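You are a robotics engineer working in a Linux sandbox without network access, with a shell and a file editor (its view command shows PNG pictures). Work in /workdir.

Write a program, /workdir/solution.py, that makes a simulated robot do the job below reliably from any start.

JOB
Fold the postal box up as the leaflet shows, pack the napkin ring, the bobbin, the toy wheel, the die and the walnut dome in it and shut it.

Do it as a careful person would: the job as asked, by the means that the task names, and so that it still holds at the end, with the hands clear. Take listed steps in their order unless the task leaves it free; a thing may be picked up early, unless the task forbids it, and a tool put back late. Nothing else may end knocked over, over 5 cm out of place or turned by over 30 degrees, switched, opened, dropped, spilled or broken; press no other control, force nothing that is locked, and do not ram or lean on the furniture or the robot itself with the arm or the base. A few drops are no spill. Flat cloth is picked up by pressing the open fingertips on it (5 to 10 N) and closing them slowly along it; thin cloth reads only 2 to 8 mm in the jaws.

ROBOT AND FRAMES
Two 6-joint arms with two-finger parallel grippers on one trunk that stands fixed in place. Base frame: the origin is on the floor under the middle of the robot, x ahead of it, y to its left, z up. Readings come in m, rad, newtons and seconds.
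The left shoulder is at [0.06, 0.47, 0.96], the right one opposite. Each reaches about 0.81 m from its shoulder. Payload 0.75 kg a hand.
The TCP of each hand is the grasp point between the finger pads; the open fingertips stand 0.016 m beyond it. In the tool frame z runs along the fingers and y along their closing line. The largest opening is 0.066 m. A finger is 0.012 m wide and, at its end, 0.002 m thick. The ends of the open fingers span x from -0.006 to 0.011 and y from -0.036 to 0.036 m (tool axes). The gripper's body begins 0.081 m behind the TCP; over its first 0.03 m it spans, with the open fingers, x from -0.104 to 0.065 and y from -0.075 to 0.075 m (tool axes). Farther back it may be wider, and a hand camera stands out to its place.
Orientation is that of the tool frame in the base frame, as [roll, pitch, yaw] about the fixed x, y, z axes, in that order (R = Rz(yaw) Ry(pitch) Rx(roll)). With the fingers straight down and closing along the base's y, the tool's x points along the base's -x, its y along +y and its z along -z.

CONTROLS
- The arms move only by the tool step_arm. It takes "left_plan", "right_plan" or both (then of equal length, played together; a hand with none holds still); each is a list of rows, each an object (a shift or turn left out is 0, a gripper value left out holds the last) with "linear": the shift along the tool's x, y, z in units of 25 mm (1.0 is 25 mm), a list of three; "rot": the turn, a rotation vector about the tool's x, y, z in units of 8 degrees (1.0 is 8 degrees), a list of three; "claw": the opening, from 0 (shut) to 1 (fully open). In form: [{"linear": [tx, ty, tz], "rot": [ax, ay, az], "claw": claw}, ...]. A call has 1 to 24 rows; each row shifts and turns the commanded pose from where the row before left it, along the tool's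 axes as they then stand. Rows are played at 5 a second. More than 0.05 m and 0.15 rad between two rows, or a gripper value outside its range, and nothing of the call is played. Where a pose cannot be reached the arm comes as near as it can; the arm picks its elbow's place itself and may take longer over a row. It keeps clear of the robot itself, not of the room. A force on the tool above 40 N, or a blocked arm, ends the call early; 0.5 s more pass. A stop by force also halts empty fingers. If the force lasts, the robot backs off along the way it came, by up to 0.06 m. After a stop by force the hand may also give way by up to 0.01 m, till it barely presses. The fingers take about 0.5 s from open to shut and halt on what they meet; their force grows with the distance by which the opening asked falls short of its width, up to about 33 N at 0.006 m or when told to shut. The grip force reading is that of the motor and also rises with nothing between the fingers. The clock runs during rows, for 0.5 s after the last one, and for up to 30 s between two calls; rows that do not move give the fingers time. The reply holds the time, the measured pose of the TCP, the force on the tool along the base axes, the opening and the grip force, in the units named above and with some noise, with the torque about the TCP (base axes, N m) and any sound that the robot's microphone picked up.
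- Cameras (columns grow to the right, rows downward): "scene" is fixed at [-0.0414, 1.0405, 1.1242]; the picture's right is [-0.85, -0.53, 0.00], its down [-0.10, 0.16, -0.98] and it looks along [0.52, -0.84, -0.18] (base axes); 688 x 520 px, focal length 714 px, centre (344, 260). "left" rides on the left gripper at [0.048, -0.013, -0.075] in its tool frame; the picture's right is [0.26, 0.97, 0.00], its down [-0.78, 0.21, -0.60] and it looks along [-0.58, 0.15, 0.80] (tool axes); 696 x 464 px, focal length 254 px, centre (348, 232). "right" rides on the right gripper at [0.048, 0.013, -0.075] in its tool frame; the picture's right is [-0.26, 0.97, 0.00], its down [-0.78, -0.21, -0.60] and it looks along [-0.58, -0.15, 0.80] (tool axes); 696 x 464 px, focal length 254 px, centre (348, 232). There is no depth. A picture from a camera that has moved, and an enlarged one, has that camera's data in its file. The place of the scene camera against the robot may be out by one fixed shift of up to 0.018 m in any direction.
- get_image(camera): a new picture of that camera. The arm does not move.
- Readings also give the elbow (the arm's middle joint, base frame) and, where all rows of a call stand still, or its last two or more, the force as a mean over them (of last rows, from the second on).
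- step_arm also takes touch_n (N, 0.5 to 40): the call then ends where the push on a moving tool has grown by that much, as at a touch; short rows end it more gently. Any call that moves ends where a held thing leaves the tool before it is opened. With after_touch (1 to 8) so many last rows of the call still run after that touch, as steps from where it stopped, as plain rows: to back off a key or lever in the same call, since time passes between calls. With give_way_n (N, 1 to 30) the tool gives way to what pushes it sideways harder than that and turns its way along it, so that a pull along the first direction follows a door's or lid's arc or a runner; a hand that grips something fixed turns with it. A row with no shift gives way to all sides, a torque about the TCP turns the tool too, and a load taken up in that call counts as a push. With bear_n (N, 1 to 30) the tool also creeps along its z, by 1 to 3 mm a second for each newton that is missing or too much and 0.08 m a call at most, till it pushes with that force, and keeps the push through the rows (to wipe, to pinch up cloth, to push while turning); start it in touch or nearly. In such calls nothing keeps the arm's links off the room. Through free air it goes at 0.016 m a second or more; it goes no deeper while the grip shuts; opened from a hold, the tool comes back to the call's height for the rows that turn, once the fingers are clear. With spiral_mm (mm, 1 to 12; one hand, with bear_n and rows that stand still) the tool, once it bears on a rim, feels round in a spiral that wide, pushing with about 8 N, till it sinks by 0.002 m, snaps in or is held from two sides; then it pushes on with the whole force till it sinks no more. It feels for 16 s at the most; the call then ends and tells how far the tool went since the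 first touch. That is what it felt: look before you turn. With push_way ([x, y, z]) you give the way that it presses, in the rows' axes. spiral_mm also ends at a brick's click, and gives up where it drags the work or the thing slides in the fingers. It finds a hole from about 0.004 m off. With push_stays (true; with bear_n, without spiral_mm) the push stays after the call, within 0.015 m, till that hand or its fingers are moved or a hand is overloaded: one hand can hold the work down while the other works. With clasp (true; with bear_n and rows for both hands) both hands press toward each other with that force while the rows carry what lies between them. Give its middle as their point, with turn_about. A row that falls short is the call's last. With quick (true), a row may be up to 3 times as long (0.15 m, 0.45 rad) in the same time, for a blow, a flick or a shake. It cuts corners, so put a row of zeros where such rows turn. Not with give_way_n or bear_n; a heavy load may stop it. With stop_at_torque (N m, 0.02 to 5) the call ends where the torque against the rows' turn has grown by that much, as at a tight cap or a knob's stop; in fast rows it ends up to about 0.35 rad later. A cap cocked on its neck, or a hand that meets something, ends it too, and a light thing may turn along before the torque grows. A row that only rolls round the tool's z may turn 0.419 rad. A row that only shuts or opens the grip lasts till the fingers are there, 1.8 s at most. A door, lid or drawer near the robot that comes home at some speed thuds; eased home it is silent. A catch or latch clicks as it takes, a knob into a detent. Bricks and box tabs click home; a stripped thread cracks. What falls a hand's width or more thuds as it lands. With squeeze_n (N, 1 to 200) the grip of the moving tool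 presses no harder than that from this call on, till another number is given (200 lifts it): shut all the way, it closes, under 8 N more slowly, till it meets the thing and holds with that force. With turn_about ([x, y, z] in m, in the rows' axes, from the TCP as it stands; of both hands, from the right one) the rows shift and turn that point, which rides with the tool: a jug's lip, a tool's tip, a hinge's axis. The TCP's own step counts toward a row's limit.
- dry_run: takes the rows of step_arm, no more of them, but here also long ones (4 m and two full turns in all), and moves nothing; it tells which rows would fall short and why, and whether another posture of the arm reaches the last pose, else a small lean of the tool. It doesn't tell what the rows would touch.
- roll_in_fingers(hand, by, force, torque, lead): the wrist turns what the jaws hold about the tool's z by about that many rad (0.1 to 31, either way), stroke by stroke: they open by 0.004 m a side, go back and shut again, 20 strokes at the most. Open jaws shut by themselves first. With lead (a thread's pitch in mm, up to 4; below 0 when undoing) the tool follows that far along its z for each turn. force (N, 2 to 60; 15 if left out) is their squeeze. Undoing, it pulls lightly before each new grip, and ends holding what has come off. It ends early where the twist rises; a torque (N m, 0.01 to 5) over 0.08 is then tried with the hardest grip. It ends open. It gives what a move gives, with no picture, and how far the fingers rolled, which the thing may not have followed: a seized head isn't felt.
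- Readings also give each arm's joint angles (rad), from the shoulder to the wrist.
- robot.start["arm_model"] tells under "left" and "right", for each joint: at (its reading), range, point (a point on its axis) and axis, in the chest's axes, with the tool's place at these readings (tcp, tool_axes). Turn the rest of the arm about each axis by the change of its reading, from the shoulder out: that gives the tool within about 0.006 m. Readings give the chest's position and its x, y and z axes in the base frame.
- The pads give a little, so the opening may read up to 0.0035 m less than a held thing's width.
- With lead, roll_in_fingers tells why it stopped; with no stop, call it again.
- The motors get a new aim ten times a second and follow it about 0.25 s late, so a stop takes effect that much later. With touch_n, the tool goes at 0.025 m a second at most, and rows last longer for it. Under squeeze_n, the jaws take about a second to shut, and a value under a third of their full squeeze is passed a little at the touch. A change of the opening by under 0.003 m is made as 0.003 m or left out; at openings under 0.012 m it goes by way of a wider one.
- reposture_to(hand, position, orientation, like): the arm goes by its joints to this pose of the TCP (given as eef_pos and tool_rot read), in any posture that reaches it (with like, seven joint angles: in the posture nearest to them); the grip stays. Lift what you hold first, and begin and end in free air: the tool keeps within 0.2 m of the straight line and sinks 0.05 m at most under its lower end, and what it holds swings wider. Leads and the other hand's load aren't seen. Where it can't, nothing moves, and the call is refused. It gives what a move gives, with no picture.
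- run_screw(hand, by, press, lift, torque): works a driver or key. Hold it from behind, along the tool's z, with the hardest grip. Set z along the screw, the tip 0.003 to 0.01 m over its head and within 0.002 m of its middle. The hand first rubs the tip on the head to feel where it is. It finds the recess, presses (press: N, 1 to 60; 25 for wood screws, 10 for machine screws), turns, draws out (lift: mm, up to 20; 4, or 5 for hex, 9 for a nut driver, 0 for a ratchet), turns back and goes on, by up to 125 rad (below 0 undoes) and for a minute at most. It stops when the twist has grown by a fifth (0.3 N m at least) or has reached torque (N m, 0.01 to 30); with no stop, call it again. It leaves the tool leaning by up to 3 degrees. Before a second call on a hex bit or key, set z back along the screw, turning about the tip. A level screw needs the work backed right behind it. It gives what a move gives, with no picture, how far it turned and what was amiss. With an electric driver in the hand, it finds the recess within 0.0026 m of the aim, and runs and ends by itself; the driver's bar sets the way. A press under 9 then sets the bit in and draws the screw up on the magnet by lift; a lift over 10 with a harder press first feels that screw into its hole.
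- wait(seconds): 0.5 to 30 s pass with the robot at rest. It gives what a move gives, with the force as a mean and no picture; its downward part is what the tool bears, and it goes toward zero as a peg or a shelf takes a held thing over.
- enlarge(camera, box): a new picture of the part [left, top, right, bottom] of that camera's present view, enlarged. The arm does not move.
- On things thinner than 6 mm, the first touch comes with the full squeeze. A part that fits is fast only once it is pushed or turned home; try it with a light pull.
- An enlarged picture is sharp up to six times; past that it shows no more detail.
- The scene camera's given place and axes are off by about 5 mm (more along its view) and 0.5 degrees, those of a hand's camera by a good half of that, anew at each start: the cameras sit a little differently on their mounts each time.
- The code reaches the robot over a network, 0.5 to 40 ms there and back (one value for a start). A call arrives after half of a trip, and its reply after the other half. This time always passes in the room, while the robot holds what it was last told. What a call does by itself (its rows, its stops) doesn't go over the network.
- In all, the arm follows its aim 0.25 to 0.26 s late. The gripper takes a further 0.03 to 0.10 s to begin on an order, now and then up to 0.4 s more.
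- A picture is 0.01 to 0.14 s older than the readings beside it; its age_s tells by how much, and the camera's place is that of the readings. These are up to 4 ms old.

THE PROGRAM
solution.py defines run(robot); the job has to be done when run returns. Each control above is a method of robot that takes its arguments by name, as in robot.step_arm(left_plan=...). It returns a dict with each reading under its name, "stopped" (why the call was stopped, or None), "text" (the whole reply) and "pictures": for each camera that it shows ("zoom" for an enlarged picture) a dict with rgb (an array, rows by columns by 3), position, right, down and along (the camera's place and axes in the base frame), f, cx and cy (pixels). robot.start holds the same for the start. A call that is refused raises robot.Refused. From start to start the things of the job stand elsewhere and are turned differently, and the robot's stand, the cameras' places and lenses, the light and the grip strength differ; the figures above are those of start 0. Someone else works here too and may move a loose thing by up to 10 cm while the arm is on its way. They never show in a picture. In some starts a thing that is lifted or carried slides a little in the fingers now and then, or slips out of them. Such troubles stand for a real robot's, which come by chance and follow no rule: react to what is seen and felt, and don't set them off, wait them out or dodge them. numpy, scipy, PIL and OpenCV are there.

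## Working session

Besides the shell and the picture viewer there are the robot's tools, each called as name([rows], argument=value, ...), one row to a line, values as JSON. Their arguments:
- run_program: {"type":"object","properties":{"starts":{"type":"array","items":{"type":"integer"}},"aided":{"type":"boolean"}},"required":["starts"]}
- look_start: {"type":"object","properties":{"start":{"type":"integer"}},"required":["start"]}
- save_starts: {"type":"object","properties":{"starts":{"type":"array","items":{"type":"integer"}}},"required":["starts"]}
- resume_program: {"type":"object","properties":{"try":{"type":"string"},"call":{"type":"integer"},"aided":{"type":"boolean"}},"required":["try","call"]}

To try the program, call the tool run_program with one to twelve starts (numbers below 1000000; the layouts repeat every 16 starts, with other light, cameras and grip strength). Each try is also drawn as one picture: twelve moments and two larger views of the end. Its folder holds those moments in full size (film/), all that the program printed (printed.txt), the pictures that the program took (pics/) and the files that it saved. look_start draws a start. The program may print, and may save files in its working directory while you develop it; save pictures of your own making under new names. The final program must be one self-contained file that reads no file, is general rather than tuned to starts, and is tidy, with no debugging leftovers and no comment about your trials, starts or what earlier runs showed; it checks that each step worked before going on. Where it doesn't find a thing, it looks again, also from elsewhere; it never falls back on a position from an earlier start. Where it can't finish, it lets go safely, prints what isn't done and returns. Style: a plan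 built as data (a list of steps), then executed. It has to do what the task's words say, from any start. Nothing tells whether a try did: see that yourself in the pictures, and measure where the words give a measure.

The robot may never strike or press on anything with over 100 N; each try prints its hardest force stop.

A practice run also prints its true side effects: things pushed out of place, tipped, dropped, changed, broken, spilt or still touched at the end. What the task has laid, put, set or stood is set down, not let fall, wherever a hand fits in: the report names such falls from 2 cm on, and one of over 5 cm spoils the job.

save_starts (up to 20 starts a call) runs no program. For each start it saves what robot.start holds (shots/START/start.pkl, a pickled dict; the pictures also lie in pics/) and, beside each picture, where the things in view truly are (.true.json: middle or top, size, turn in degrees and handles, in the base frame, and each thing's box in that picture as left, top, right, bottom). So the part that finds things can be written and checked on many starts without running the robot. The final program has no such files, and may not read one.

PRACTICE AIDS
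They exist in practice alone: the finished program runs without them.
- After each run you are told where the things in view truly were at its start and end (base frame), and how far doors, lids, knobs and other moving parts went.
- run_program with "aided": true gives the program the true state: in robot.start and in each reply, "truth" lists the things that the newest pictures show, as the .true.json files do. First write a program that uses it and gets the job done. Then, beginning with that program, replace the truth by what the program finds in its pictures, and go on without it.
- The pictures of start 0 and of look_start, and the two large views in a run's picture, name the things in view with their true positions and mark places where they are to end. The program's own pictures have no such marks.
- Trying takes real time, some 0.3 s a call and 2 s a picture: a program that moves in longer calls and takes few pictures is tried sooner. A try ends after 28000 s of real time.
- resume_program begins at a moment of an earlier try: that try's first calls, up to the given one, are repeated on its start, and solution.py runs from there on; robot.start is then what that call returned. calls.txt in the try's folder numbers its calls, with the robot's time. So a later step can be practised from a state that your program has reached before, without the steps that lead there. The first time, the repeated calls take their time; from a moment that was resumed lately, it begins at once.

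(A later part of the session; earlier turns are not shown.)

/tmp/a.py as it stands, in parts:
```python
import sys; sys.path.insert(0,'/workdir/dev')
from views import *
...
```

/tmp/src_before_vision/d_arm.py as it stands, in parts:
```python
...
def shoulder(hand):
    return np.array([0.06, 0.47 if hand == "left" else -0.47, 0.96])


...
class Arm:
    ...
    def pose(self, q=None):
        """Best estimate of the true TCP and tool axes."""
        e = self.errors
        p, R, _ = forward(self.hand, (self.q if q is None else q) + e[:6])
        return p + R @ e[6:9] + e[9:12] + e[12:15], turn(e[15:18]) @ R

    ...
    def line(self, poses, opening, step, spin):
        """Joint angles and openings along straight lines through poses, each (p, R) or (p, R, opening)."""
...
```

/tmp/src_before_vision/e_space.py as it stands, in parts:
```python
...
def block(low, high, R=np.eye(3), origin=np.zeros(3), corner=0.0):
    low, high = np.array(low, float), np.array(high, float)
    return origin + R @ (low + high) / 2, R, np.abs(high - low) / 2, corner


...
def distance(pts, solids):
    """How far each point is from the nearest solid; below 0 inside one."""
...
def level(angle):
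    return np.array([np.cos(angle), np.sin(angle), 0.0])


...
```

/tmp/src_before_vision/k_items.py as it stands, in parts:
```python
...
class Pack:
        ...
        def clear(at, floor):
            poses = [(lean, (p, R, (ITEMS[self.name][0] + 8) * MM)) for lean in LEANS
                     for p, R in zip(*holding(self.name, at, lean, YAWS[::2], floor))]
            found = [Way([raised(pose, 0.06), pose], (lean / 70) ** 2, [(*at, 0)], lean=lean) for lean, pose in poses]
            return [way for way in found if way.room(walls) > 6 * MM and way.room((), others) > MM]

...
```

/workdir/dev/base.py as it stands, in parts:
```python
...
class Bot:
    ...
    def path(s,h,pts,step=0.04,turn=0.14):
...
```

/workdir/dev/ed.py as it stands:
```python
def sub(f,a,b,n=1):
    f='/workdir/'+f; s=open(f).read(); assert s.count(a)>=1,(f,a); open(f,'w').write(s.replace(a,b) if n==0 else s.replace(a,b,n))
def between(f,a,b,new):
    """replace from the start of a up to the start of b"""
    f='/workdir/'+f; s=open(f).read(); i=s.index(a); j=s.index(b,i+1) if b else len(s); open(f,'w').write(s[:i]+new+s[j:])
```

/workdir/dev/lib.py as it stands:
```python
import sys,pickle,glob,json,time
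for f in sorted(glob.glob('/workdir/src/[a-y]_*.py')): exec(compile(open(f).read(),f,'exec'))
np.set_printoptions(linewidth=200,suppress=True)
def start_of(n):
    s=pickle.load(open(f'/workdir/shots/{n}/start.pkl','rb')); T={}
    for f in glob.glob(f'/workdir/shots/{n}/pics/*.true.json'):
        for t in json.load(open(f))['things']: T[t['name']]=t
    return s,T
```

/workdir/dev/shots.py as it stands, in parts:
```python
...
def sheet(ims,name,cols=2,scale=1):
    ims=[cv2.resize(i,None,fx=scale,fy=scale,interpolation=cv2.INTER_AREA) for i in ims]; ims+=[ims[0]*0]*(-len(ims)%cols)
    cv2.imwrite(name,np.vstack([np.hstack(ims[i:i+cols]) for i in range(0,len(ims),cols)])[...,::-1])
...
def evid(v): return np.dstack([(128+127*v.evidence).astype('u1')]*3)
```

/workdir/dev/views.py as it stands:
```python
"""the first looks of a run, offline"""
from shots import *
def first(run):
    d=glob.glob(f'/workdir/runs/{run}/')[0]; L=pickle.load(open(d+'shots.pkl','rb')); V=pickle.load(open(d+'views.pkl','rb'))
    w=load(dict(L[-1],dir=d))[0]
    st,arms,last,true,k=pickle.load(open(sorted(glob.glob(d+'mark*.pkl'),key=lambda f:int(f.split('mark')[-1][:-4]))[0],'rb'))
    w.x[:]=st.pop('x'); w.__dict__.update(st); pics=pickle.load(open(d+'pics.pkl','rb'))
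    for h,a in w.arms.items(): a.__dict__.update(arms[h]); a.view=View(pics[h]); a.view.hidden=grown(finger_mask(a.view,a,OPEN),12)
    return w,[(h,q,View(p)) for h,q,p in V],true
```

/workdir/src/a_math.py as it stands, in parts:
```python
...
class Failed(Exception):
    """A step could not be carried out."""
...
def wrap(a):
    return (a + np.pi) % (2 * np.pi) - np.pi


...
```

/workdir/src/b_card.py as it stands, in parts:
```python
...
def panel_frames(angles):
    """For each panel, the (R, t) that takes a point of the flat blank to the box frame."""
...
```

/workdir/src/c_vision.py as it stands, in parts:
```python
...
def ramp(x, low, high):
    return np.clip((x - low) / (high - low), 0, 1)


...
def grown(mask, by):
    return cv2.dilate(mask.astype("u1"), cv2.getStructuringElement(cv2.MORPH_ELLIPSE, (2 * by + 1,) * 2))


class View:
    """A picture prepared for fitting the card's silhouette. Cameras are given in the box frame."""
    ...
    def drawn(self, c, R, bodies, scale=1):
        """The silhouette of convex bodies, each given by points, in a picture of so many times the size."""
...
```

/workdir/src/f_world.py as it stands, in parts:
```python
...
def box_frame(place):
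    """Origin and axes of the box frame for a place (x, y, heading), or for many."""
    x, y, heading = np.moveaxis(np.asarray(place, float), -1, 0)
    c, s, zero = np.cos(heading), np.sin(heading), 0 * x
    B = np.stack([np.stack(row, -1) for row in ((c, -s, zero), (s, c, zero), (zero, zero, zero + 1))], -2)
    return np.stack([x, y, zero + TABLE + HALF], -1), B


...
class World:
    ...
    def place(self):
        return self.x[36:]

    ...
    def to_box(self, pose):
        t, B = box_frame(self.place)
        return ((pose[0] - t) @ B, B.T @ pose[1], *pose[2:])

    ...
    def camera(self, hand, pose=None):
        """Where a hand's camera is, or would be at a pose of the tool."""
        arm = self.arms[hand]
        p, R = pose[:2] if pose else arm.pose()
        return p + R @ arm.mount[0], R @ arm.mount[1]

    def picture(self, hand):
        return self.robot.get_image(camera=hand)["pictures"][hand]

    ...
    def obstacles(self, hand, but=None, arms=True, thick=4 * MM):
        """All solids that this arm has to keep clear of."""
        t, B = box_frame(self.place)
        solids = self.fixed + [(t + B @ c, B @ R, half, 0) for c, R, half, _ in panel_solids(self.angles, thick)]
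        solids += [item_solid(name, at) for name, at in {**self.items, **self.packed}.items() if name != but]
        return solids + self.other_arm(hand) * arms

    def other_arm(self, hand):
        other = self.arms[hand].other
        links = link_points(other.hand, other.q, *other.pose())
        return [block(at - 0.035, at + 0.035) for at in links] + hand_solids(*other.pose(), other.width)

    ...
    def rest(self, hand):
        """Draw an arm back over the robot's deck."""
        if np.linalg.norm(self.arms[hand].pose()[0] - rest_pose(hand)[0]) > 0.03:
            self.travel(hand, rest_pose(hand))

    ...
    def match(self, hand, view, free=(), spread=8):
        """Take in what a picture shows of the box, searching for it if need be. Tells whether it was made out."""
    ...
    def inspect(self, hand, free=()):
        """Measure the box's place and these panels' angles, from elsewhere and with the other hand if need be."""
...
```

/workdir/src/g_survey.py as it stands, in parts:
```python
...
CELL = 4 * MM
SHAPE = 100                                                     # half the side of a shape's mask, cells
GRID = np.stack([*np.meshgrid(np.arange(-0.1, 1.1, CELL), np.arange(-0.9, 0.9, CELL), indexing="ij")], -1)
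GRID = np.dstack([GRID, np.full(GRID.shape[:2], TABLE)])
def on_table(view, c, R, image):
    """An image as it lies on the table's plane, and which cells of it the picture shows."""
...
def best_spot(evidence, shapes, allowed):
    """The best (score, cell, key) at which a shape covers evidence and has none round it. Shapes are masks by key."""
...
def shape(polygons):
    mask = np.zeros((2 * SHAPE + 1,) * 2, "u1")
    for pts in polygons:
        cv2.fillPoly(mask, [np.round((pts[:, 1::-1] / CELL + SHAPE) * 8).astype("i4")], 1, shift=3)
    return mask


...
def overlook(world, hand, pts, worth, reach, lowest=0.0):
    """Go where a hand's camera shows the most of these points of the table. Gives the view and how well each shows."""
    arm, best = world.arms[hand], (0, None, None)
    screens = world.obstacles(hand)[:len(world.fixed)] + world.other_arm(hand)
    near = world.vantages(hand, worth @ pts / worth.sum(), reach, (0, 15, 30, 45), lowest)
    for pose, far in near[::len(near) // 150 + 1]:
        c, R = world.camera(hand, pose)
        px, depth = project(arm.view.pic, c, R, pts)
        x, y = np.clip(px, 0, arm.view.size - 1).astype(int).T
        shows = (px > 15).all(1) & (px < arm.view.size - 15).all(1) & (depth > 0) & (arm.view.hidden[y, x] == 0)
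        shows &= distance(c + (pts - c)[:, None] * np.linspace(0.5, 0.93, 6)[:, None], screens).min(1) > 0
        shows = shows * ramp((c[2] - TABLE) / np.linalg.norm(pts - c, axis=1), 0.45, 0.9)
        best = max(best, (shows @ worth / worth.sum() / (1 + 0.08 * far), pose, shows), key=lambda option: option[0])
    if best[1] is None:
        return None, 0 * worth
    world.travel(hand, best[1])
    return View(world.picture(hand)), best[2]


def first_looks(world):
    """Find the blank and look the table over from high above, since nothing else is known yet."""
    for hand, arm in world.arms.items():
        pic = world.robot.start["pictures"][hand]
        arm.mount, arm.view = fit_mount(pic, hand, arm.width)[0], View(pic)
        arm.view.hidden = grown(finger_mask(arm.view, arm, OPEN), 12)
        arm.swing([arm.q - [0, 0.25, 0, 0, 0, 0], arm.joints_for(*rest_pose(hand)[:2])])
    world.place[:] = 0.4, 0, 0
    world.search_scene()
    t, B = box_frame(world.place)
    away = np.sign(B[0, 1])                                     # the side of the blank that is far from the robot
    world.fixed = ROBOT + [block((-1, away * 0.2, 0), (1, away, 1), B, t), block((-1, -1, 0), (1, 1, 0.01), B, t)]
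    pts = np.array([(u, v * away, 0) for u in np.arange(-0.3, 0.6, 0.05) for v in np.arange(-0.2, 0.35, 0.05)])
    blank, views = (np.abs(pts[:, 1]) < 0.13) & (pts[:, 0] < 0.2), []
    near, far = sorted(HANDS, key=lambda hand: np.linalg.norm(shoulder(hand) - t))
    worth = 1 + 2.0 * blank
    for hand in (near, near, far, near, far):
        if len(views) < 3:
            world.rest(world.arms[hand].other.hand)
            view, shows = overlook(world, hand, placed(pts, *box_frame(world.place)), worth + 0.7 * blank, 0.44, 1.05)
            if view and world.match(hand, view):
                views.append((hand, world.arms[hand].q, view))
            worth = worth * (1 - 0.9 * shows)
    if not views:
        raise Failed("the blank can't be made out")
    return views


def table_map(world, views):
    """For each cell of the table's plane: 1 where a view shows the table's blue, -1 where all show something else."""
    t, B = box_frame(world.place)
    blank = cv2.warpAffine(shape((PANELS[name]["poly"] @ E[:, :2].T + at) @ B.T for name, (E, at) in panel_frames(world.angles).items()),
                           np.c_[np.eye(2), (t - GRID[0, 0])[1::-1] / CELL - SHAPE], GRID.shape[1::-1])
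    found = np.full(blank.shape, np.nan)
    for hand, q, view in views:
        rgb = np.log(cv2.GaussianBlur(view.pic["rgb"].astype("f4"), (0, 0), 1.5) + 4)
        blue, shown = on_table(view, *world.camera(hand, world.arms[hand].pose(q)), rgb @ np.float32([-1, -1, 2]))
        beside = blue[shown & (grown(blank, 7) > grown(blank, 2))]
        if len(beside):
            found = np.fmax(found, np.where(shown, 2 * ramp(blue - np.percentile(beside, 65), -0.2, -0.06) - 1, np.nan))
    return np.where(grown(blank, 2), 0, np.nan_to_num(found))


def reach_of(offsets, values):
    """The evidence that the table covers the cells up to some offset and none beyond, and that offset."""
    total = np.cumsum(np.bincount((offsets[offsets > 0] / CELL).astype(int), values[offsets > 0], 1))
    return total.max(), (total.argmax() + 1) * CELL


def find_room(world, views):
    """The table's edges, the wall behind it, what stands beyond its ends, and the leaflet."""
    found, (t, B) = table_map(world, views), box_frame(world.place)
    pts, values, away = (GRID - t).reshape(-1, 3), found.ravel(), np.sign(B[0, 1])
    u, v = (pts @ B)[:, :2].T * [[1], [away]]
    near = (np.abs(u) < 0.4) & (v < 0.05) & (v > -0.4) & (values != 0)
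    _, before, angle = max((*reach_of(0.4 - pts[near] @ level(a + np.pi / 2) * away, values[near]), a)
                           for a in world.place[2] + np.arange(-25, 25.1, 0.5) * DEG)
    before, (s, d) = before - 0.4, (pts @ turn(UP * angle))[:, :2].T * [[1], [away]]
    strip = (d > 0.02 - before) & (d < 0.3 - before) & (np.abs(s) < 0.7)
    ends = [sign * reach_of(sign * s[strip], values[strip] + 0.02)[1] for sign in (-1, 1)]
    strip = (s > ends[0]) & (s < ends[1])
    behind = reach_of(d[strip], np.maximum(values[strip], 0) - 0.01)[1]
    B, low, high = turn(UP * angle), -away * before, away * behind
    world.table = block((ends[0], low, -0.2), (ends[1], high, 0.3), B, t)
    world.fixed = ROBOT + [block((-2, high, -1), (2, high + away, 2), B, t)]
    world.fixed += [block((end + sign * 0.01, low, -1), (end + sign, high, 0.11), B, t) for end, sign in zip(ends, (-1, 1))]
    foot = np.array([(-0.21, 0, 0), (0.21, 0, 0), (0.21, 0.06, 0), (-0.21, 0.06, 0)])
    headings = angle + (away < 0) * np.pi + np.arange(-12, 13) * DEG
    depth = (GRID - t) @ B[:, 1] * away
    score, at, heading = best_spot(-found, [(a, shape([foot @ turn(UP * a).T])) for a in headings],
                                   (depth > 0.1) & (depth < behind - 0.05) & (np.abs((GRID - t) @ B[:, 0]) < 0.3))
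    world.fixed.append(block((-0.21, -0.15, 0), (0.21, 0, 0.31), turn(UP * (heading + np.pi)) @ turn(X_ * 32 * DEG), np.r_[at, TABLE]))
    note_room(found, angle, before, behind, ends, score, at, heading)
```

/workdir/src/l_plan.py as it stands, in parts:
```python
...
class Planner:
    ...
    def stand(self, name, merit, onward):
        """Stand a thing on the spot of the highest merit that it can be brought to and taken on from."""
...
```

View /tmp/a.png

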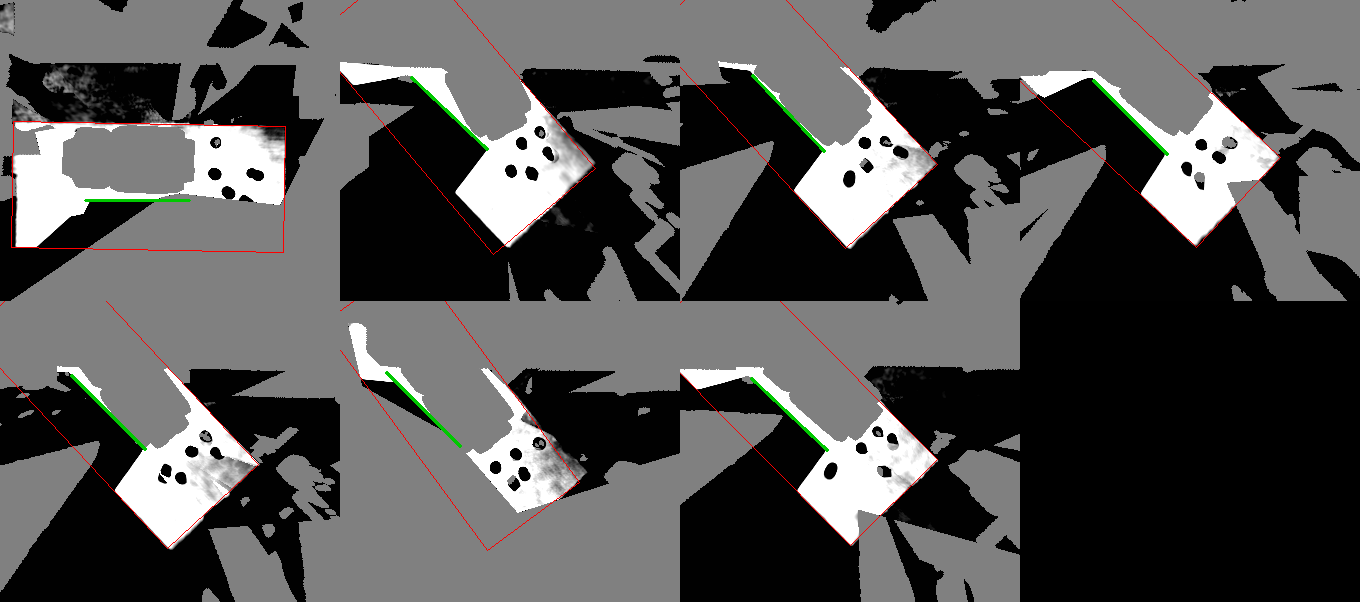

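```bash
cd /workdir && cat > /tmp/e.py <<'E'
import sys; sys.path.insert(0,'/workdir/dev')
from ed import *
between('src/g_survey.py','def table_map(','    B, low, high =','''def table_map(world, views):
    """For each cell of the table's plane: 1 if a view shows the table's blue, -1 if not; and the blue's slope."""
    t, B = box_frame(world.place)
    blank = shape((PANELS[name]["poly"] @ E[:, :2].T + at) @ B.T for name, (E, at) in panel_frames(world.angles).items())
    blank = cv2.warpAffine(blank, np.c_[np.eye(2), (t - GRID[0, 0])[1::-1] / CELL - SHAPE], GRID.shape[1::-1])
    found, slope = np.full(blank.shape, np.nan), np.zeros(GRID.shape)
    for hand, q, view in views:
        rgb = np.log(cv2.GaussianBlur(view.pic["rgb"].astype("f4"), (0, 0), 1.5) + 4)
        blue, shown = on_table(view, *world.camera(hand, world.arms[hand].pose(q)), rgb @ np.float32([-1, -1, 2]))
        beside = blue[shown & (grown(blank, 7) > grown(blank, 2))]
        if len(beside):
            blue = np.clip(blue - np.percentile(beside, 65), -0.35, 0)
            found = np.fmax(found, np.where(shown, 2 * ramp(blue, -0.22, -0.08) - 1, np.nan))
            slope[..., :2] += np.dstack(np.gradient(blue)) * (grown(~shown | blank, 2) == 0)[..., None]
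    return np.where(grown(blank, 2), 0, np.nan_to_num(found)), slope


def edge_towards(pts, slope, way, least, most):
    """How clearly, and how far out in a direction, the blue ends along a straight line."""
    drop = np.histogram(pts @ way, np.arange(least, most, CELL), weights=-slope @ way)[0]
    drop = np.convolve(drop, np.hanning(7), "same")
    return drop.max(), least + (drop.argmax() + 0.5) * CELL


def find_room(world, views):
    """The table's edges, the wall behind it, what stands beyond its ends, and the leaflet."""
    (found, slope), (t, B) = table_map(world, views), box_frame(world.place)
    close = slope.any(2) & (np.abs((GRID - t) @ B) < (0.75, 0.55, 1)).all(2)
    pts, slope, away = (GRID - t)[close], slope[close], np.sign(B[0, 1])

    def edges(angle):
        along, across = level(angle), level(angle + np.pi / 2) * away
        return np.array([edge_towards(pts, slope, *line) for line in (
            (-across, 0.06, 0.35), (across, 0.24, 0.5), (along, 0.25, 0.75), (-along, 0.3, 0.75))]).T

    angle = max(world.place[2] + np.arange(-25, 25.1, 0.5) * DEG, key=lambda a: edges(a)[0].sum())
    (clear, (before, behind, *ends)), depth = edges(angle), 0.48
    behind = behind if clear[1] > 10 and abs(before + behind - depth) < 0.05 else depth - before
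    ends = [sign * (end if sure > 10 else 0.6) for sign, end, sure in zip((-1, 1), ends[::-1], clear[:1:-1])]
    print(clear.round(), end=' ')
''')
E
python /tmp/e.py; python /tmp/a.py 087
```

```text
[50.  6. 12. 13.] 087_start0 ang 89.0 (box err -0.5) near 0.398 depth 0.480 ends [-0.706  0.368] leaflet 0.35 None
[30. 36. 25.  4.] 087_start1 ang 43.5 (box err -2.0) near 0.197 depth 0.496 ends [-0.542  0.57 ] leaflet 0.48 (array([4., 3.]), -2)
[45. 25. 24.  0.] 087_start2 ang 43.5 (box err -2.5) near 0.200 depth 0.492 ends [-0.525  0.575] leaflet 0.37 (array([13.,  1.]), -1)
[29. 33. 19.  0.] 087_start3 ang 46.3 (box err 0.8) near 0.204 depth 0.492 ends [-0.568  0.556] leaflet 0.47 (array([14., -1.]), 0)
[37. 23. 23.  0.] 087_start4 ang 43.4 (box err -1.6) near 0.193 depth 0.496 ends [-0.524  0.576] leaflet 0.39 (array([10.,  5.]), -3)
[16.  0.  7.  0.] 087_start5 ang 43.9 (box err -1.1) near 0.252 depth 0.480 ends [-0.56  0.64] leaflet 0.33 (array([-122.,   -4.]), 11)
[28. 29. 20.  3.] 087_start7 ang 44.3 (box err -0.2) near 0.196 depth 0.492 ends [-0.517  0.559] leaflet 0.50 (array([4., 4.]), 0)
0.36281800270080566
```

```bash
cd /workdir && cat > /tmp/e.py <<'E'
import sys; sys.path.insert(0,'/workdir/dev')
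from ed import *
sub('src/g_survey.py',"    print(clear.round(), end=' ')\n","")
sub('src/g_survey.py',"world.obstacles(hand)[:len(world.fixed)] + world.other_arm(hand)","ROBOT + world.obstacles(hand)[len(world.fixed):]")
sub('src/g_survey.py',"    worth = 1 + 2.0 * blank\n","    worth = 1 + 2.0 * blank + 2.0 * (np.hypot(pts[:, 0] - 0.2, pts[:, 1] - 0.2 * away) < 0.11)\n")
open('/workdir/src/h_things.py','w').write('''

# ---------------------------------------------------------------- finding the things

PROFILES = {"napkin ring": [((19, 0), (21, 9), (21, 19), (19, 28))],      # convex parts: radius and height, mm
            "bobbin": [((17, 0), (17, 3)), ((11, 0), (11, 32)), ((17, 29), (17, 32))],
            "toy wheel": [((20.5, 0), (20.5, 16)), ((8, 0), (8, 20))],
            "die": [((21, 0), (21, 30))],
            "walnut dome": [((20, 0), (20, 12), (16, 21), (10, 28))]}


def item_bodies(name, at, floor=TABLE):
    round_it = at[2] + (np.arange(45, 360, 90) if name == "die" else np.arange(0, 360, 20)) * DEG
    rim = np.c_[np.cos(round_it), np.sin(round_it), 0 * round_it]
    return [np.vstack([(rim * radius + UP * height) * MM for radius, height in part]) + np.r_[at[:2], floor]
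            for part in PROFILES[name]]


class Search:
    """A picture prepared for finding things that stand on the table."""

    def __init__(self, world, view, camera, fingers, but=ITEMS):
        self.view, self.camera = view, camera
        t, B = box_frame(world.place)
        known = [body for name, at in world.items.items() if name not in but for body in item_bodies(name, at)]
        known = view.drawn(*camera, known) | view.mask((camera[0] - t) @ B, B.T @ camera[1], world.angles, 1)
        robot = view.drawn(*camera, [c + np.array(list(product((-1, 1), repeat=3))) * half for c, _, half, _ in ROBOT])
        self.unknown = grown(known | robot, 4) | fingers
        self.evidence = (2 * ramp(view.warmth, -0.3, -0.05) - 1) * (1 - self.unknown)

    def window(self, name, at):
        """The part of the picture round a thing, with the thing's silhouette and a band round it."""
        mask = self.view.drawn(*self.camera, item_bodies(name, at))
        x, y, width, height = cv2.boundingRect(mask)
        band = max(2, (width + height) // 18)
        part = np.s_[max(y - band, 0):y + height + band, max(x - band, 0):x + width + band]
        return part, mask[part] > 0, grown(mask[part], band) > mask[part]

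    def score(self, name, at):
        part, mask, band = self.window(name, at)
        return (self.evidence[part][mask].sum() - self.evidence[part][band].sum()) / max(mask.sum() + band.sum(), 60)

    def fit(self, name, at, steps=(6, 3, 1.5, 0.7)):
        """The place near another where a thing's silhouette fits best, and how well (up to 1)."""
        turns = np.arange(0, 90 if name == "die" else 1, 15) * DEG
        best = max(((self.score(name, np.r_[at[:2], yaw]), *at[:2], yaw) for yaw in turns))
        moves = np.diag([MM, MM, 2.5 * DEG])[:2 + (name == "die")]
        for step in steps:
            for _ in range(4):
                best, last = max(best, *((self.score(name, to), *to) for to in best[1:] + step * np.r_[moves, -moves])), best
                if best == last:
                    break
        return best[0], np.array(best[1:])

    def looks(self, name, at):
        """A thing's brightness against the table's, its warmth, and the brightness of its top's middle."""
        part, mask, band = self.window(name, at)
        light, sure = np.log(self.view.light[part] + 4), self.evidence[part] != 0
        top = self.view.drawn(*self.camera, [np.r_[at[:2], TABLE + ITEMS[name][1] * MM] + 8 * MM * np.array([level(a) for a in range(7)])])[part] > 0
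        own = np.percentile(light[mask & sure], 75)
        return np.array([own - np.percentile(light[band & sure], 80), np.median(self.view.warmth[part][mask & sure]), np.median(light[top]) - own])
''')
E
python /tmp/e.py; cat > /tmp/a.py <<'E'
import sys; sys.path.insert(0,'/workdir/dev')
from views import *
res={k:[] for k in ITEMS}
for d in sorted(glob.glob(f'runs/087*/views.pkl')):
    w,V,T=first(d.split('/')[1])
    for h,q,v in V:
        S=Search(w,v,w.camera(h,w.arms[h].pose(q)),w.arms[h].view.hidden)
        for k in ITEMS:
            at=np.r_[T[k]['centre'][:2],0]; t0=time.time(); sc,p=S.fit(k,at)
            if sc>.45:
                print(d.split('/')[1][-6:],h[0],f'{k:12}',f'{sc:.2f}',((p-at)[:2]/MM).round(),S.looks(k,p).round(2),[round(S.fit(o,p,(3,1.5))[0],2) for o in ITEMS].__repr__().replace('np.float32','').replace('np.float64',''))
E
python /tmp/a.py | sort -k3,4 -s | cut -c1-150
```

```text
start1 l bobbin       0.57 [ 6. -2.] [ 0.02  0.57 -0.09] [(0.49), (0.57), (0.53), (0.56), (0.53)]
start7 r bobbin       0.71 [-1.  0.] [-0.05  0.52 -0.1 ] [(0.63), (0.71), (0.64), (0.67), (0.65)]
start1 r bobbin       0.88 [ 8. -2.] [-0.05  0.48 -0.1 ] [(0.79), (0.88), (0.71), (0.81), (0.7)]
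start1 r bobbin       0.89 [ 9. -2.] [-0.04  0.52 -0.13] [(0.83), (0.89), (0.77), (0.81), (0.72)]
start2 r bobbin       0.91 [11. -2.] [-0.05  0.58 -0.15] [(0.8), (0.91), (0.79), (0.82), (0.76)]
start2 r bobbin       0.91 [13. -1.] [-0.09  0.51 -0.15] [(0.8), (0.91), (0.73), (0.83), (0.71)]
start4 r bobbin       0.91 [11.  5.] [-0.06  0.55 -0.2 ] [(0.82), (0.91), (0.8), (0.83), (0.76)]
start0 r bobbin       0.92 [1. 2.] [-0.11  0.63 -0.12] [(0.81), (0.92), (0.7), (0.82), (0.71)]
start0 r bobbin       0.92 [1. 2.] [-0.13  0.63 -0.15] [(0.88), (0.92), (0.8), (0.85), (0.78)]
start7 l bobbin       0.92 [-1.  0.] [ 0.02  0.61 -0.14] [(0.82), (0.92), (0.75), (0.82), (0.7)]
start4 r bobbin       0.93 [8. 3.] [-0.05  0.6  -0.18] [(0.81), (0.93), (0.81), (0.8), (0.77)]
start5 r bobbin       0.93 [ 7. -5.] [ 0.04  0.56 -0.13] [(0.81), (0.93), (0.83), (0.83), (0.79)]
start5 r bobbin       0.93 [ 6. -4.] [-0.04  0.56 -0.13] [(0.89), (0.93), (0.8), (0.84), (0.74)]
start3 r bobbin       0.94 [-1.  4.] [ 0.03  0.63 -0.21] [(0.81), (0.94), (0.84), (0.83), (0.8)]
start7 r bobbin       0.94 [-2.  1.] [-0.02  0.58 -0.17] [(0.78), (0.94), (0.82), (0.83), (0.8)]
start1 r die          0.76 [ 9. -3.] [0.14 0.13 0.03] [(0.7), (0.68), (0.83), (0.76), (0.86)]
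start3 l die          0.78 [3. 6.] [0.19 0.12 0.06] [(0.63), (0.71), (0.69), (0.78), (0.73)]
start7 r die          0.81 [-3.  0.] [0.14 0.09 0.03] [(0.68), (0.7), (0.79), (0.81), (0.83)]
start1 r die          0.85 [ 6. -6.] [0.16 0.15 0.03] [(0.76), (0.72), (0.83), (0.85), (0.85)]
start4 l die          0.87 [8. 0.] [0.23 0.21 0.04] [(0.7), (0.75), (0.73), (0.85), (0.76)]
start4 r die          0.88 [5. 0.] [0.39 0.17 0.01] [(0.74), (0.74), (0.8), (0.87), (0.86)]
start5 r die          0.88 [ 6. -6.] [0.24 0.16 0.02] [(0.75), (0.76), (0.8), (0.88), (0.84)]
start2 r die          0.90 [ 7. -4.] [0.24 0.18 0.01] [(0.73), (0.79), (0.8), (0.9), (0.82)]
start0 r die          0.93 [3. 2.] [-0.02  0.22   nan] [(0.81), (0.76), (0.86), (0.92), (0.85)]
start0 r napkin ring  0.79 [-1.  2.] [-0.6   0.27 -1.23] [(0.79), (0.66), (0.79), (0.7), (0.69)]
start0 r napkin ring  0.81 [-1.  2.] [-0.61  0.29 -1.31] [(0.81), (0.67), (0.79), (0.74), (0.68)]
start0 l napkin ring  0.52 [0. 1.] [-0.52  0.12 -1.66] [(0.52), (0.07), (0.44), (0.07), (0.34)]
start1 r napkin ring  0.76 [8. 1.] [-0.66  0.18 -1.38] [(0.76), (0.72), (0.81), (0.72), (0.74)]
start1 r napkin ring  0.72 [ 8. -1.] [-0.71  0.14 -1.25] [(0.72), (0.72), (0.8), (0.76), (0.82)]
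start1 l napkin ring  0.78 [ 7. -1.] [-0.51  0.26 -1.39] [(0.78), (0.64), (0.78), (0.68), (0.68)]
start2 r napkin ring  0.77 [10.  0.] [-0.62  0.21 -1.46] [(0.77), (0.74), (0.82), (0.74), (0.78)]
start2 r napkin ring  0.85 [12.  2.] [-0.76  0.26 -1.42] [(0.85), (0.77), (0.89), (0.84), (0.83)]
start3 r napkin ring  0.85 [-2.  3.] [-0.82  0.26 -1.85] [(0.85), (0.77), (0.89), (0.79), (0.81)]
start4 r napkin ring  0.79 [6. 3.] [-0.78  0.22 -2.14] [(0.79), (0.72), (0.83), (0.7), (0.76)]
start4 r napkin ring  0.81 [9. 5.] [-0.8   0.21 -1.95] [(0.81), (0.79), (0.88), (0.81), (0.86)]
start4 l napkin ring  0.78 [11.  4.] [-0.68  0.28 -1.95] [(0.78), (0.69), (0.86), (0.79), (0.82)]
start5 r napkin ring  0.76 [ 9. -3.] [-0.62  0.23 -1.75] [(0.76), (0.67), (0.79), (0.71), (0.71)]
start5 r napkin ring  0.83 [8. 0.] [-0.75  0.29 -1.43] [(0.83), (0.71), (0.79), (0.78), (0.75)]
start7 r napkin ring  0.76 [-2.  1.] [-0.54  0.26 -1.67] [(0.76), (0.61), (0.74), (0.6), (0.61)]
start7 r napkin ring  0.82 [-2.  1.] [-0.64  0.24 -1.67] [(0.82), (0.7), (0.82), (0.74), (0.72)]
start7 l napkin ring  0.87 [-2.  0.] [-0.43  0.32 -1.36] [(0.87), (0.73), (0.86), (0.79), (0.75)]
start0 r toy wheel    0.92 [0. 2.] [ 0.34  0.21 -0.09] [(0.81), (0.72), (0.92), (0.85), (0.88)]
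start0 r toy wheel    0.92 [0. 1.] [ 0.33  0.22 -0.09] [(0.81), (0.72), (0.92), (0.84), (0.88)]
start1 r toy wheel    0.91 [ 5. -2.] [ 0.18  0.19 -0.09] [(0.84), (0.78), (0.91), (0.82), (0.87)]
start1 r toy wheel    0.87 [ 7. -2.] [ 0.17  0.2  -0.07] [(0.77), (0.7), (0.87), (0.82), (0.87)]
start2 r toy wheel    0.92 [ 7. -2.] [ 0.24  0.21 -0.09] [(0.86), (0.78), (0.92), (0.82), (0.86)]
start2 r toy wheel    0.92 [ 8. -1.] [ 0.18  0.17 -0.08] [(0.81), (0.75), (0.92), (0.84), (0.9)]
start3 r toy wheel    0.93 [0. 3.] [ 0.29  0.23 -0.15] [(0.89), (0.79), (0.93), (0.78), (0.88)]
start3 l toy wheel    0.62 [3. 2.] [ 0.25  0.21 -0.07] [(0.49), (0.49), (0.62), (0.53), (0.63)]
start4 r toy wheel    0.90 [5. 2.] [ 0.24  0.21 -0.15] [(0.83), (0.76), (0.9), (0.82), (0.89)]
start4 r toy wheel    0.89 [8. 3.] [ 0.18  0.19 -0.09] [(0.8), (0.74), (0.89), (0.84), (0.89)]
start5 r toy wheel    0.90 [ 8. -4.] [ 0.27  0.17 -0.1 ] [(0.85), (0.77), (0.9), (0.82), (0.9)]
start5 r toy wheel    0.90 [ 7. -2.] [ 0.1   0.19 -0.08] [(0.81), (0.73), (0.9), (0.84), (0.87)]
start7 r toy wheel    0.91 [-2.  0.] [ 0.18  0.16 -0.11] [(0.83), (0.78), (0.91), (0.81), (0.89)]
start0 r walnut dome  0.91 [2. 2.] [-0.18  0.36 -0.13] [(0.77), (0.69), (0.93), (0.84), (0.91)]
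start1 r walnut dome  0.94 [ 6. -5.] [-0.3   0.32 -0.07] [(0.76), (0.75), (0.88), (0.82), (0.94)]
start1 r walnut dome  0.80 [ 9. -4.] [-0.3   0.25 -0.1 ] [(0.59), (0.63), (0.74), (0.69), (0.82)]
start2 r walnut dome  0.89 [ 6. -6.] [-0.12  0.25   nan] [(0.86), (0.81), (0.85), (0.75), (0.89)]
start2 l walnut dome  0.82 [15. -6.] [-0.28  0.29 -0.15] [(0.62), (0.57), (0.8), (0.69), (0.82)]
start3 l walnut dome  0.78 [6. 5.] [-0.22  0.25 -0.11] [(0.58), (0.52), (0.78), (0.63), (0.78)]
start4 r walnut dome  0.94 [8. 0.] [-0.42  0.32 -0.05] [(0.75), (0.75), (0.87), (0.81), (0.94)]
start4 l walnut dome  0.58 [13.  0.] [-0.37  0.31 -0.04] [(0.44), (0.44), (0.58), (0.47), (0.58)]
start5 r walnut dome  0.94 [ 8. -5.] [-0.14  0.34 -0.15] [(0.79), (0.78), (0.9), (0.84), (0.94)]
start5 r walnut dome  0.73 [ 7. -1.] [-0.18 -0.04   nan] [(0.67), (0.42), (0.73), (0.71), (0.73)]
start7 r walnut dome  0.90 [-2.  1.] [-0.08  0.31   nan] [(0.86), (0.84), (0.86), (0.74), (0.9)]
start7 l walnut dome  0.77 [ 0. -1.] [-0.26  0.23 -0.14] [(0.56), (0.53), (0.76), (0.65), (0.78)]
numpy/_core/fromnumeric.py:3860: RuntimeWarning: Mean of empty slice.
  return _methods._mean(a, axis=axis, dtype=dtype,
numpy/_core/_methods.py:144: RuntimeWarning: invalid value encountered in divide
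  ret = ret.dtype.type(ret / rcount)
```

```bash
cd /workdir && cat > src/h_things.py <<'E'


# ---------------------------------------------------------------- finding the things

PROFILES = {"napkin ring": [((16, 0), (19, 0), (21, 9), (21, 19), (19, 28), (16, 28))],     # radius and height, mm
            "bobbin": [((17, 0), (17, 3)), ((11, 0), (11, 32)), ((17, 29), (17, 32))],
            "toy wheel": [((20.5, 0), (20.5, 16)), ((8, 0), (8, 20))],
            "die": [((21, 0), (21, 30))],
            "walnut dome": [((20, 0), (20, 12), (16, 21), (10, 28))]}
LOOKS = {"napkin ring": (-0.6, 0.24, -1.5), "bobbin": (-0.04, 0.57, -0.14), "toy wheel": (0.22, 0.2, -0.1),
         "die": (0.22, 0.16, 0), "walnut dome": (-0.24, 0.3, -0.1)}                         # as Search.looks gives them


def circle(step, start=0.0):
    return np.array([level(start + a * DEG) for a in range(0, 361, step)])


def item_bodies(name, at, floor=TABLE):
    """A thing's convex parts."""
    rim = circle(90, at[2] + np.pi / 4) if name == "die" else circle(20)
    arcs = [rim[k:k + 3] for k in range(0, 18, 2)] if name == "napkin ring" else [rim]
    return [np.vstack([(arc * radius + UP * height) * MM for radius, height in part]) + np.r_[at[:2], floor]
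            for part in PROFILES[name] for arc in arcs]


class Search:
    """A hand's picture, prepared for finding the named things on the table."""

    def __init__(self, world, hand, view, names, q=None):
        arm, self.world, self.view, self.names = world.arms[hand], world, view, names
        self.camera = world.camera(hand, arm.pose(q))
        corners = np.array(list(product((-1, 1), repeat=3)))
        known = [c + corners * half @ R.T for c, R, half, _ in world.fixed + world.other_arm(hand) * (q is None)]
        known += [body for name, at in world.items.items() if name not in names for body in item_bodies(name, at)]
        known = view.drawn(*self.camera, known) | view.mask(*world.to_box(self.camera), world.angles, 1)
        self.evidence = (2 * ramp(view.warmth, -0.3, -0.05) - 1) * (1 - (grown(known, 4) | arm.view.hidden))

    def window(self, name, at):
        """The part of the picture round a thing, with the thing's silhouette and a band round it."""
        mask = self.view.drawn(*self.camera, item_bodies(name, at))
        x, y, width, height = cv2.boundingRect(mask)
        band = max(2, (width + height) // 18)
        part = np.s_[max(y - band, 0):y + height + band, max(x - band, 0):x + width + band]
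        return part, mask[part] > 0, grown(mask[part], band) > mask[part]

    def score(self, name, at):
        part, mask, band = self.window(name, at)
        return (self.evidence[part][mask].sum() - self.evidence[part][band].sum()) / max(mask.sum() + band.sum(), 60)

    def fit(self, name, at, steps=(6, 3, 1.5, 0.7)):
        """The place near another where a thing's silhouette fits best, and how well (up to 1)."""
        turns = np.arange(0, 90 if name == "die" else 1, 15) * DEG
        best = max((self.score(name, np.r_[at[:2], yaw]), *at[:2], yaw) for yaw in turns)
        moves = np.diag([MM, MM, 2.5 * DEG])[:2 + (name == "die")]
        for step in steps:
            for _ in range(4):
                best, last = max(best, *((self.score(name, to), *to) for to in best[1:] + step * np.r_[moves, -moves])), best
                if best == last:
                    break
        return best[0], np.array(best[1:])

    def looks(self, name, at):
        """A thing's brightness against the table's, its warmth, and the brightness of its top's middle against the rest."""
        part, mask, band = self.window(name, at)
        light, warmth, known = np.log(self.view.light[part] + 4), self.view.warmth[part], self.evidence[part] != 0
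        top = self.view.drawn(*self.camera, [np.r_[at[:2], TABLE + ITEMS[name][1] * MM] + 8 * MM * circle(60)])[part] > 0
        own = np.percentile(light[mask & known], 75)
        return own - np.percentile(light[band], 80), np.median(warmth[mask & known]), np.median(light[top]) - own if top.any() else 0

    def sightings(self):
        """For each blob on the table: how badly each name fits it, and where that thing would stand."""
        plane = on_table(self.view, self.camera[0] - UP * 0.014, self.camera[1], self.evidence)[0]
        free = (distance(GRID, [self.world.table]) < -0.008) & (distance(GRID + UP * 0.014, self.world.fixed) > 0.008)
        for _ in range(len(ITEMS) + 3):
            score, at, _ = best_spot(plane, [(0, shape([circle(20) * 0.02]))], free)
            if score < 0.35:
                break
            fits = [(name, *self.fit(name, at, (6, 3, 1.5))) for name in self.names]
            _, score, at = max(fits, key=lambda fit: fit[1])
            free &= np.linalg.norm(GRID[..., :2] - at[:2], axis=2) > 0.03
            if score > 0.55:
                yield [(25 * (1 - score) + (np.subtract(self.looks(name, at), LOOKS[name]) ** 2 @ (12, 70, 4) if score > 0.3 else 9), at)
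                       for name, score, at in fits]


def identify(world, names, sightings):
    """Give the things the sightings that suit them best. Gives the names that are left without a good one."""
    groups = []
    for sighting in sorted(sightings, key=lambda fits: min(cost for cost, _ in fits)):
        at = min(sighting, key=lambda fit: fit[0])[1]
        if all(np.linalg.norm((at - other)[:2]) > 0.03 for other, _ in groups):
            groups.append((at, sighting))
    costs = np.array([[min(cost, 14) for cost, _ in sighting] for _, sighting in groups]).reshape(-1, len(names))
    found = {names[j]: groups[i][1][j][1] for i, j in zip(*linear_sum_assignment(costs)) if costs[i, j] < 12}
    note_items(names, costs, found)
    world.items.update(found)
    return [name for name in names if name not in found]


def find_items(world, names, near, span):
    """Look for these things within a span of a place, and then all over the table."""
    pts = GRID[::8, ::8].reshape(-1, 3)
    pts = pts[(distance(pts, [world.table]) < -0.01) & (distance(pts + UP * 0.02, world.fixed) > 0.01)]
    worth, sightings = np.exp(-(np.linalg.norm(pts[:, :2] - near[:2], axis=1) / span) ** 2) + 0.002, []
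    first = min(HANDS, key=lambda hand: np.linalg.norm(shoulder(hand)[:2] - near[:2]) + 0.1 * (hand == "left"))
    for attempt in range(6):
        hand = first if attempt % 3 < 2 else world.arms[first].other.hand
        world.rest(world.arms[hand].other.hand)
        view, shows = overlook(world, hand, pts, worth, 0.3 + 0.03 * attempt, TABLE + 0.13)
        worth = worth * (1 - 0.9 * shows)
        if view:
            world.match(hand, view, search=False)
            sightings += Search(world, hand, view, names).sightings()
            if not identify(world, names, sightings):
                return []
    return identify(world, names, sightings)


def spot(world, hand, name):
    """Measure a thing's place from close by. If it is gone, find it again."""
    was, search = world.items[name], Search(world, hand, View(world.picture(hand)), [name])
    score, at = search.fit(name, was)
    note_spot(name, score, at)
    if score > 0.55:
        world.items[name] = at
    elif identify(world, [name], search.sightings()) and find_items(world, [name], was, 0.12):
        raise Failed(f"the {name} is not to be seen")


def survey(world):
    """Find everything, and with that the errors of both arms."""
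    views = first_looks(world)
    for hand in (views[-1][0], *HANDS):
        world.items = {}
        find_room(world, views)
        identify(world, list(ITEMS), [sighting for by, q, view in views for sighting in Search(world, by, view, list(ITEMS), q).sightings()])
        world.rest(world.arms[hand].other.hand)
        world.inspect(hand)
E
cat > /tmp/a.py <<'E'
import sys; sys.path.insert(0,'/workdir/dev')
from views import *
import lib
lib.note_room=lambda *a:0
for run in sys.argv[1:]:
  for d in sorted(glob.glob(f'runs/{run}*/views.pkl')):
    w,V,T=first(d.split('/')[1]); w.items={}; find_room(w,V); t0=time.time()
    S=[s for h,q,v in V for s in Search(w,h,v,list(ITEMS),q).sightings()]
    def ni(names,costs,found): print(costs.round(0).astype(int).tolist())
    lib.note_items=ni
    m=identify(w,list(ITEMS),S)
    print(d.split('/')[1],f'{time.time()-t0:.1f}s',len(S),'missing',m,[((at[:2]-T[k]['centre'][:2])/MM).round().astype(int).tolist() for k,at in w.items.items()],round(wrap(4*(w.items['die'][2]-T['die']['yaw']*DEG))/4/DEG) if 'die' in w.items else '')
E
python /tmp/a.py 087
```

```text
[[7, 14, 14, 14, 14]]
087_start0 0.1s 1 missing ['bobbin', 'toy wheel', 'die', 'walnut dome'] [[0, 2]] 
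[]
087_start1 0.1s 0 missing ['napkin ring', 'bobbin', 'toy wheel', 'die', 'walnut dome'] [] 
[[6, 14, 14, 14, 11], [14, 10, 14, 14, 14]]
087_start2 0.2s 2 missing ['toy wheel', 'die', 'walnut dome'] [[11, 0], [12, 0]] 
[]
087_start3 0.1s 0 missing ['napkin ring', 'bobbin', 'toy wheel', 'die', 'walnut dome'] [] 
[[13, 14, 14, 14, 14]]
087_start4 0.1s 1 missing ['napkin ring', 'bobbin', 'toy wheel', 'die', 'walnut dome'] [] 
[[6, 14, 14, 14, 14], [14, 14, 6, 7, 8]]
087_start5 0.1s 2 missing ['bobbin', 'die', 'walnut dome'] [[8, 0], [6, -2]] 
[[6, 14, 14, 14, 14], [14, 8, 14, 14, 13]]
087_start7 0.1s 2 missing ['toy wheel', 'die', 'walnut dome'] [[-2, 2], [-1, 0]] 
```

```bash
cd /workdir && cat > /tmp/b.py <<'E'
import sys; sys.path.insert(0,'/workdir/dev')
from views import *
import lib
lib.note_room=lambda *a:0
ims=[]
for n in (1,3):
    w,V,T=first(f'087_start{n}'); w.items={}; find_room(w,V)
    for h,q,v in V:
        S=Search(w,h,v,list(ITEMS),q); ims.append((v.pic['rgb']*.3+evid(S)*.7).astype('u1'))
sheet(ims,'/tmp/a.png',3,.6)
E
python /tmp/b.py
```

```text
(no output)
```

View /tmp/a.png

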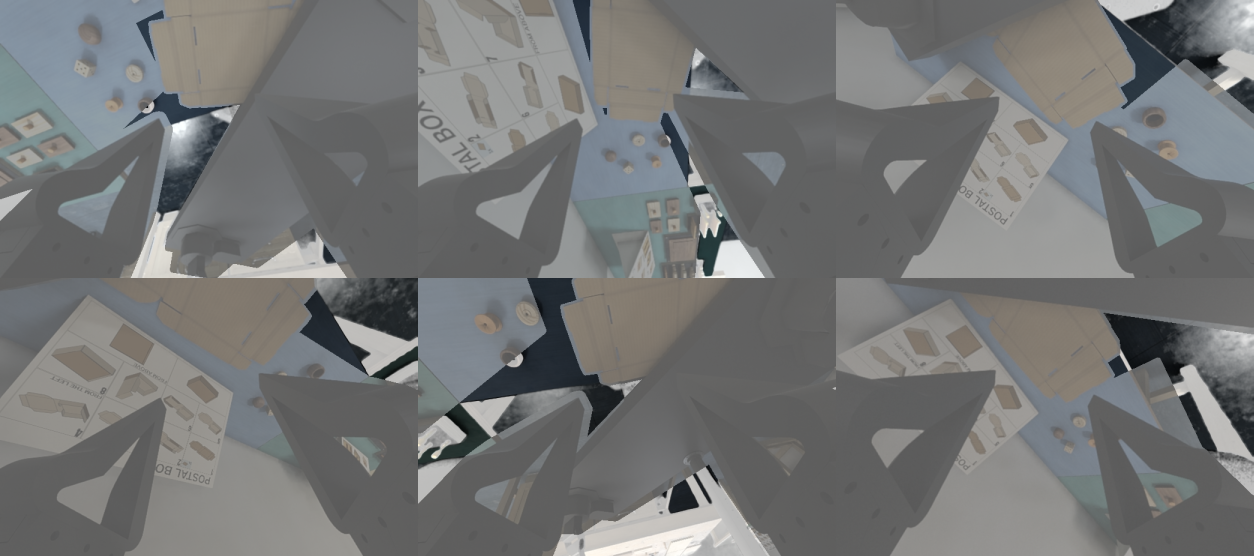

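```bash
cd /workdir && cat > /tmp/e.py <<'E'
import sys; sys.path.insert(0,'/workdir/dev')
from ed import *
sub('src/h_things.py',"        known = [c + corners * half @ R.T for c, R, half, _ in world.fixed + world.other_arm(hand) * (q is None)]\n","""        solids = world.fixed + world.other_arm(hand) * (q is None)
        known = [np.maximum(c + corners * half @ R.T, (-9, -9, TABLE)) for c, R, half, _ in solids]
""")
sub('src/g_survey.py',"block((-2, high, -1), (2, high + away, 2), B, t)","block((-2, high, -0.3), (2, high + away, 2), B, t)")
E
python /tmp/e.py; python /tmp/a.py 087
```

```text
[[14, 14, 2, 4, 8], [14, 2, 14, 14, 14], [14, 11, 5, 9, 2], [14, 14, 4, 8, 5], [5, 14, 14, 14, 13]]
087_start0 0.6s 9 missing [] [[-107, -124], [2, 2], [2, 2], [112, 125], [0, 2]] -37
[[14, 11, 7, 9, 2], [14, 14, 2, 5, 6], [14, 3, 14, 14, 11], [14, 14, 5, 4, 7], [5, 14, 14, 14, 14]]
087_start1 0.6s 12 missing [] [[6, -5], [5, -2], [9, -1], [6, -5], [8, 0]] -3
[[14, 2, 14, 14, 12], [14, 14, 2, 5, 7], [14, 14, 5, 3, 9], [14, 14, 8, 11, 5], [6, 14, 14, 14, 11]]
087_start2 0.4s 8 missing [] [[11, -1], [7, -1], [7, -4], [15, -6], [11, 0]] -3
[[14, 2, 14, 14, 13], [14, 14, 3, 6, 6], [14, 14, 8, 5, 11], [14, 14, 8, 12, 6], [7, 14, 14, 14, 14]]
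087_start3 0.6s 11 missing [] [[0, 4], [0, 3], [5, 5], [7, 4], [-1, 3]] -2
[[14, 12, 9, 11, 2], [14, 2, 14, 14, 11], [14, 14, 2, 5, 6], [14, 14, 7, 3, 9], [9, 14, 14, 14, 14]]
087_start4 0.5s 11 missing [] [[9, 0], [11, 4], [4, 3], [8, 0], [8, 4]] 2
[[14, 2, 14, 14, 11], [14, 9, 6, 8, 2], [14, 14, 3, 5, 7], [14, 14, 5, 3, 8], [6, 14, 14, 14, 14]]
087_start5 0.4s 8 missing [] [[8, -5], [9, -5], [7, -4], [7, -5], [8, 0]] -2
[[14, 2, 14, 14, 11], [14, 14, 3, 5, 6], [5, 14, 14, 14, 14], [14, 14, 6, 5, 9], [14, 14, 8, 12, 6]]
087_start7 0.5s 9 missing [] [[-1, 1], [-1, 0], [-1, 2], [-4, -2], [0, -2]] -5
```

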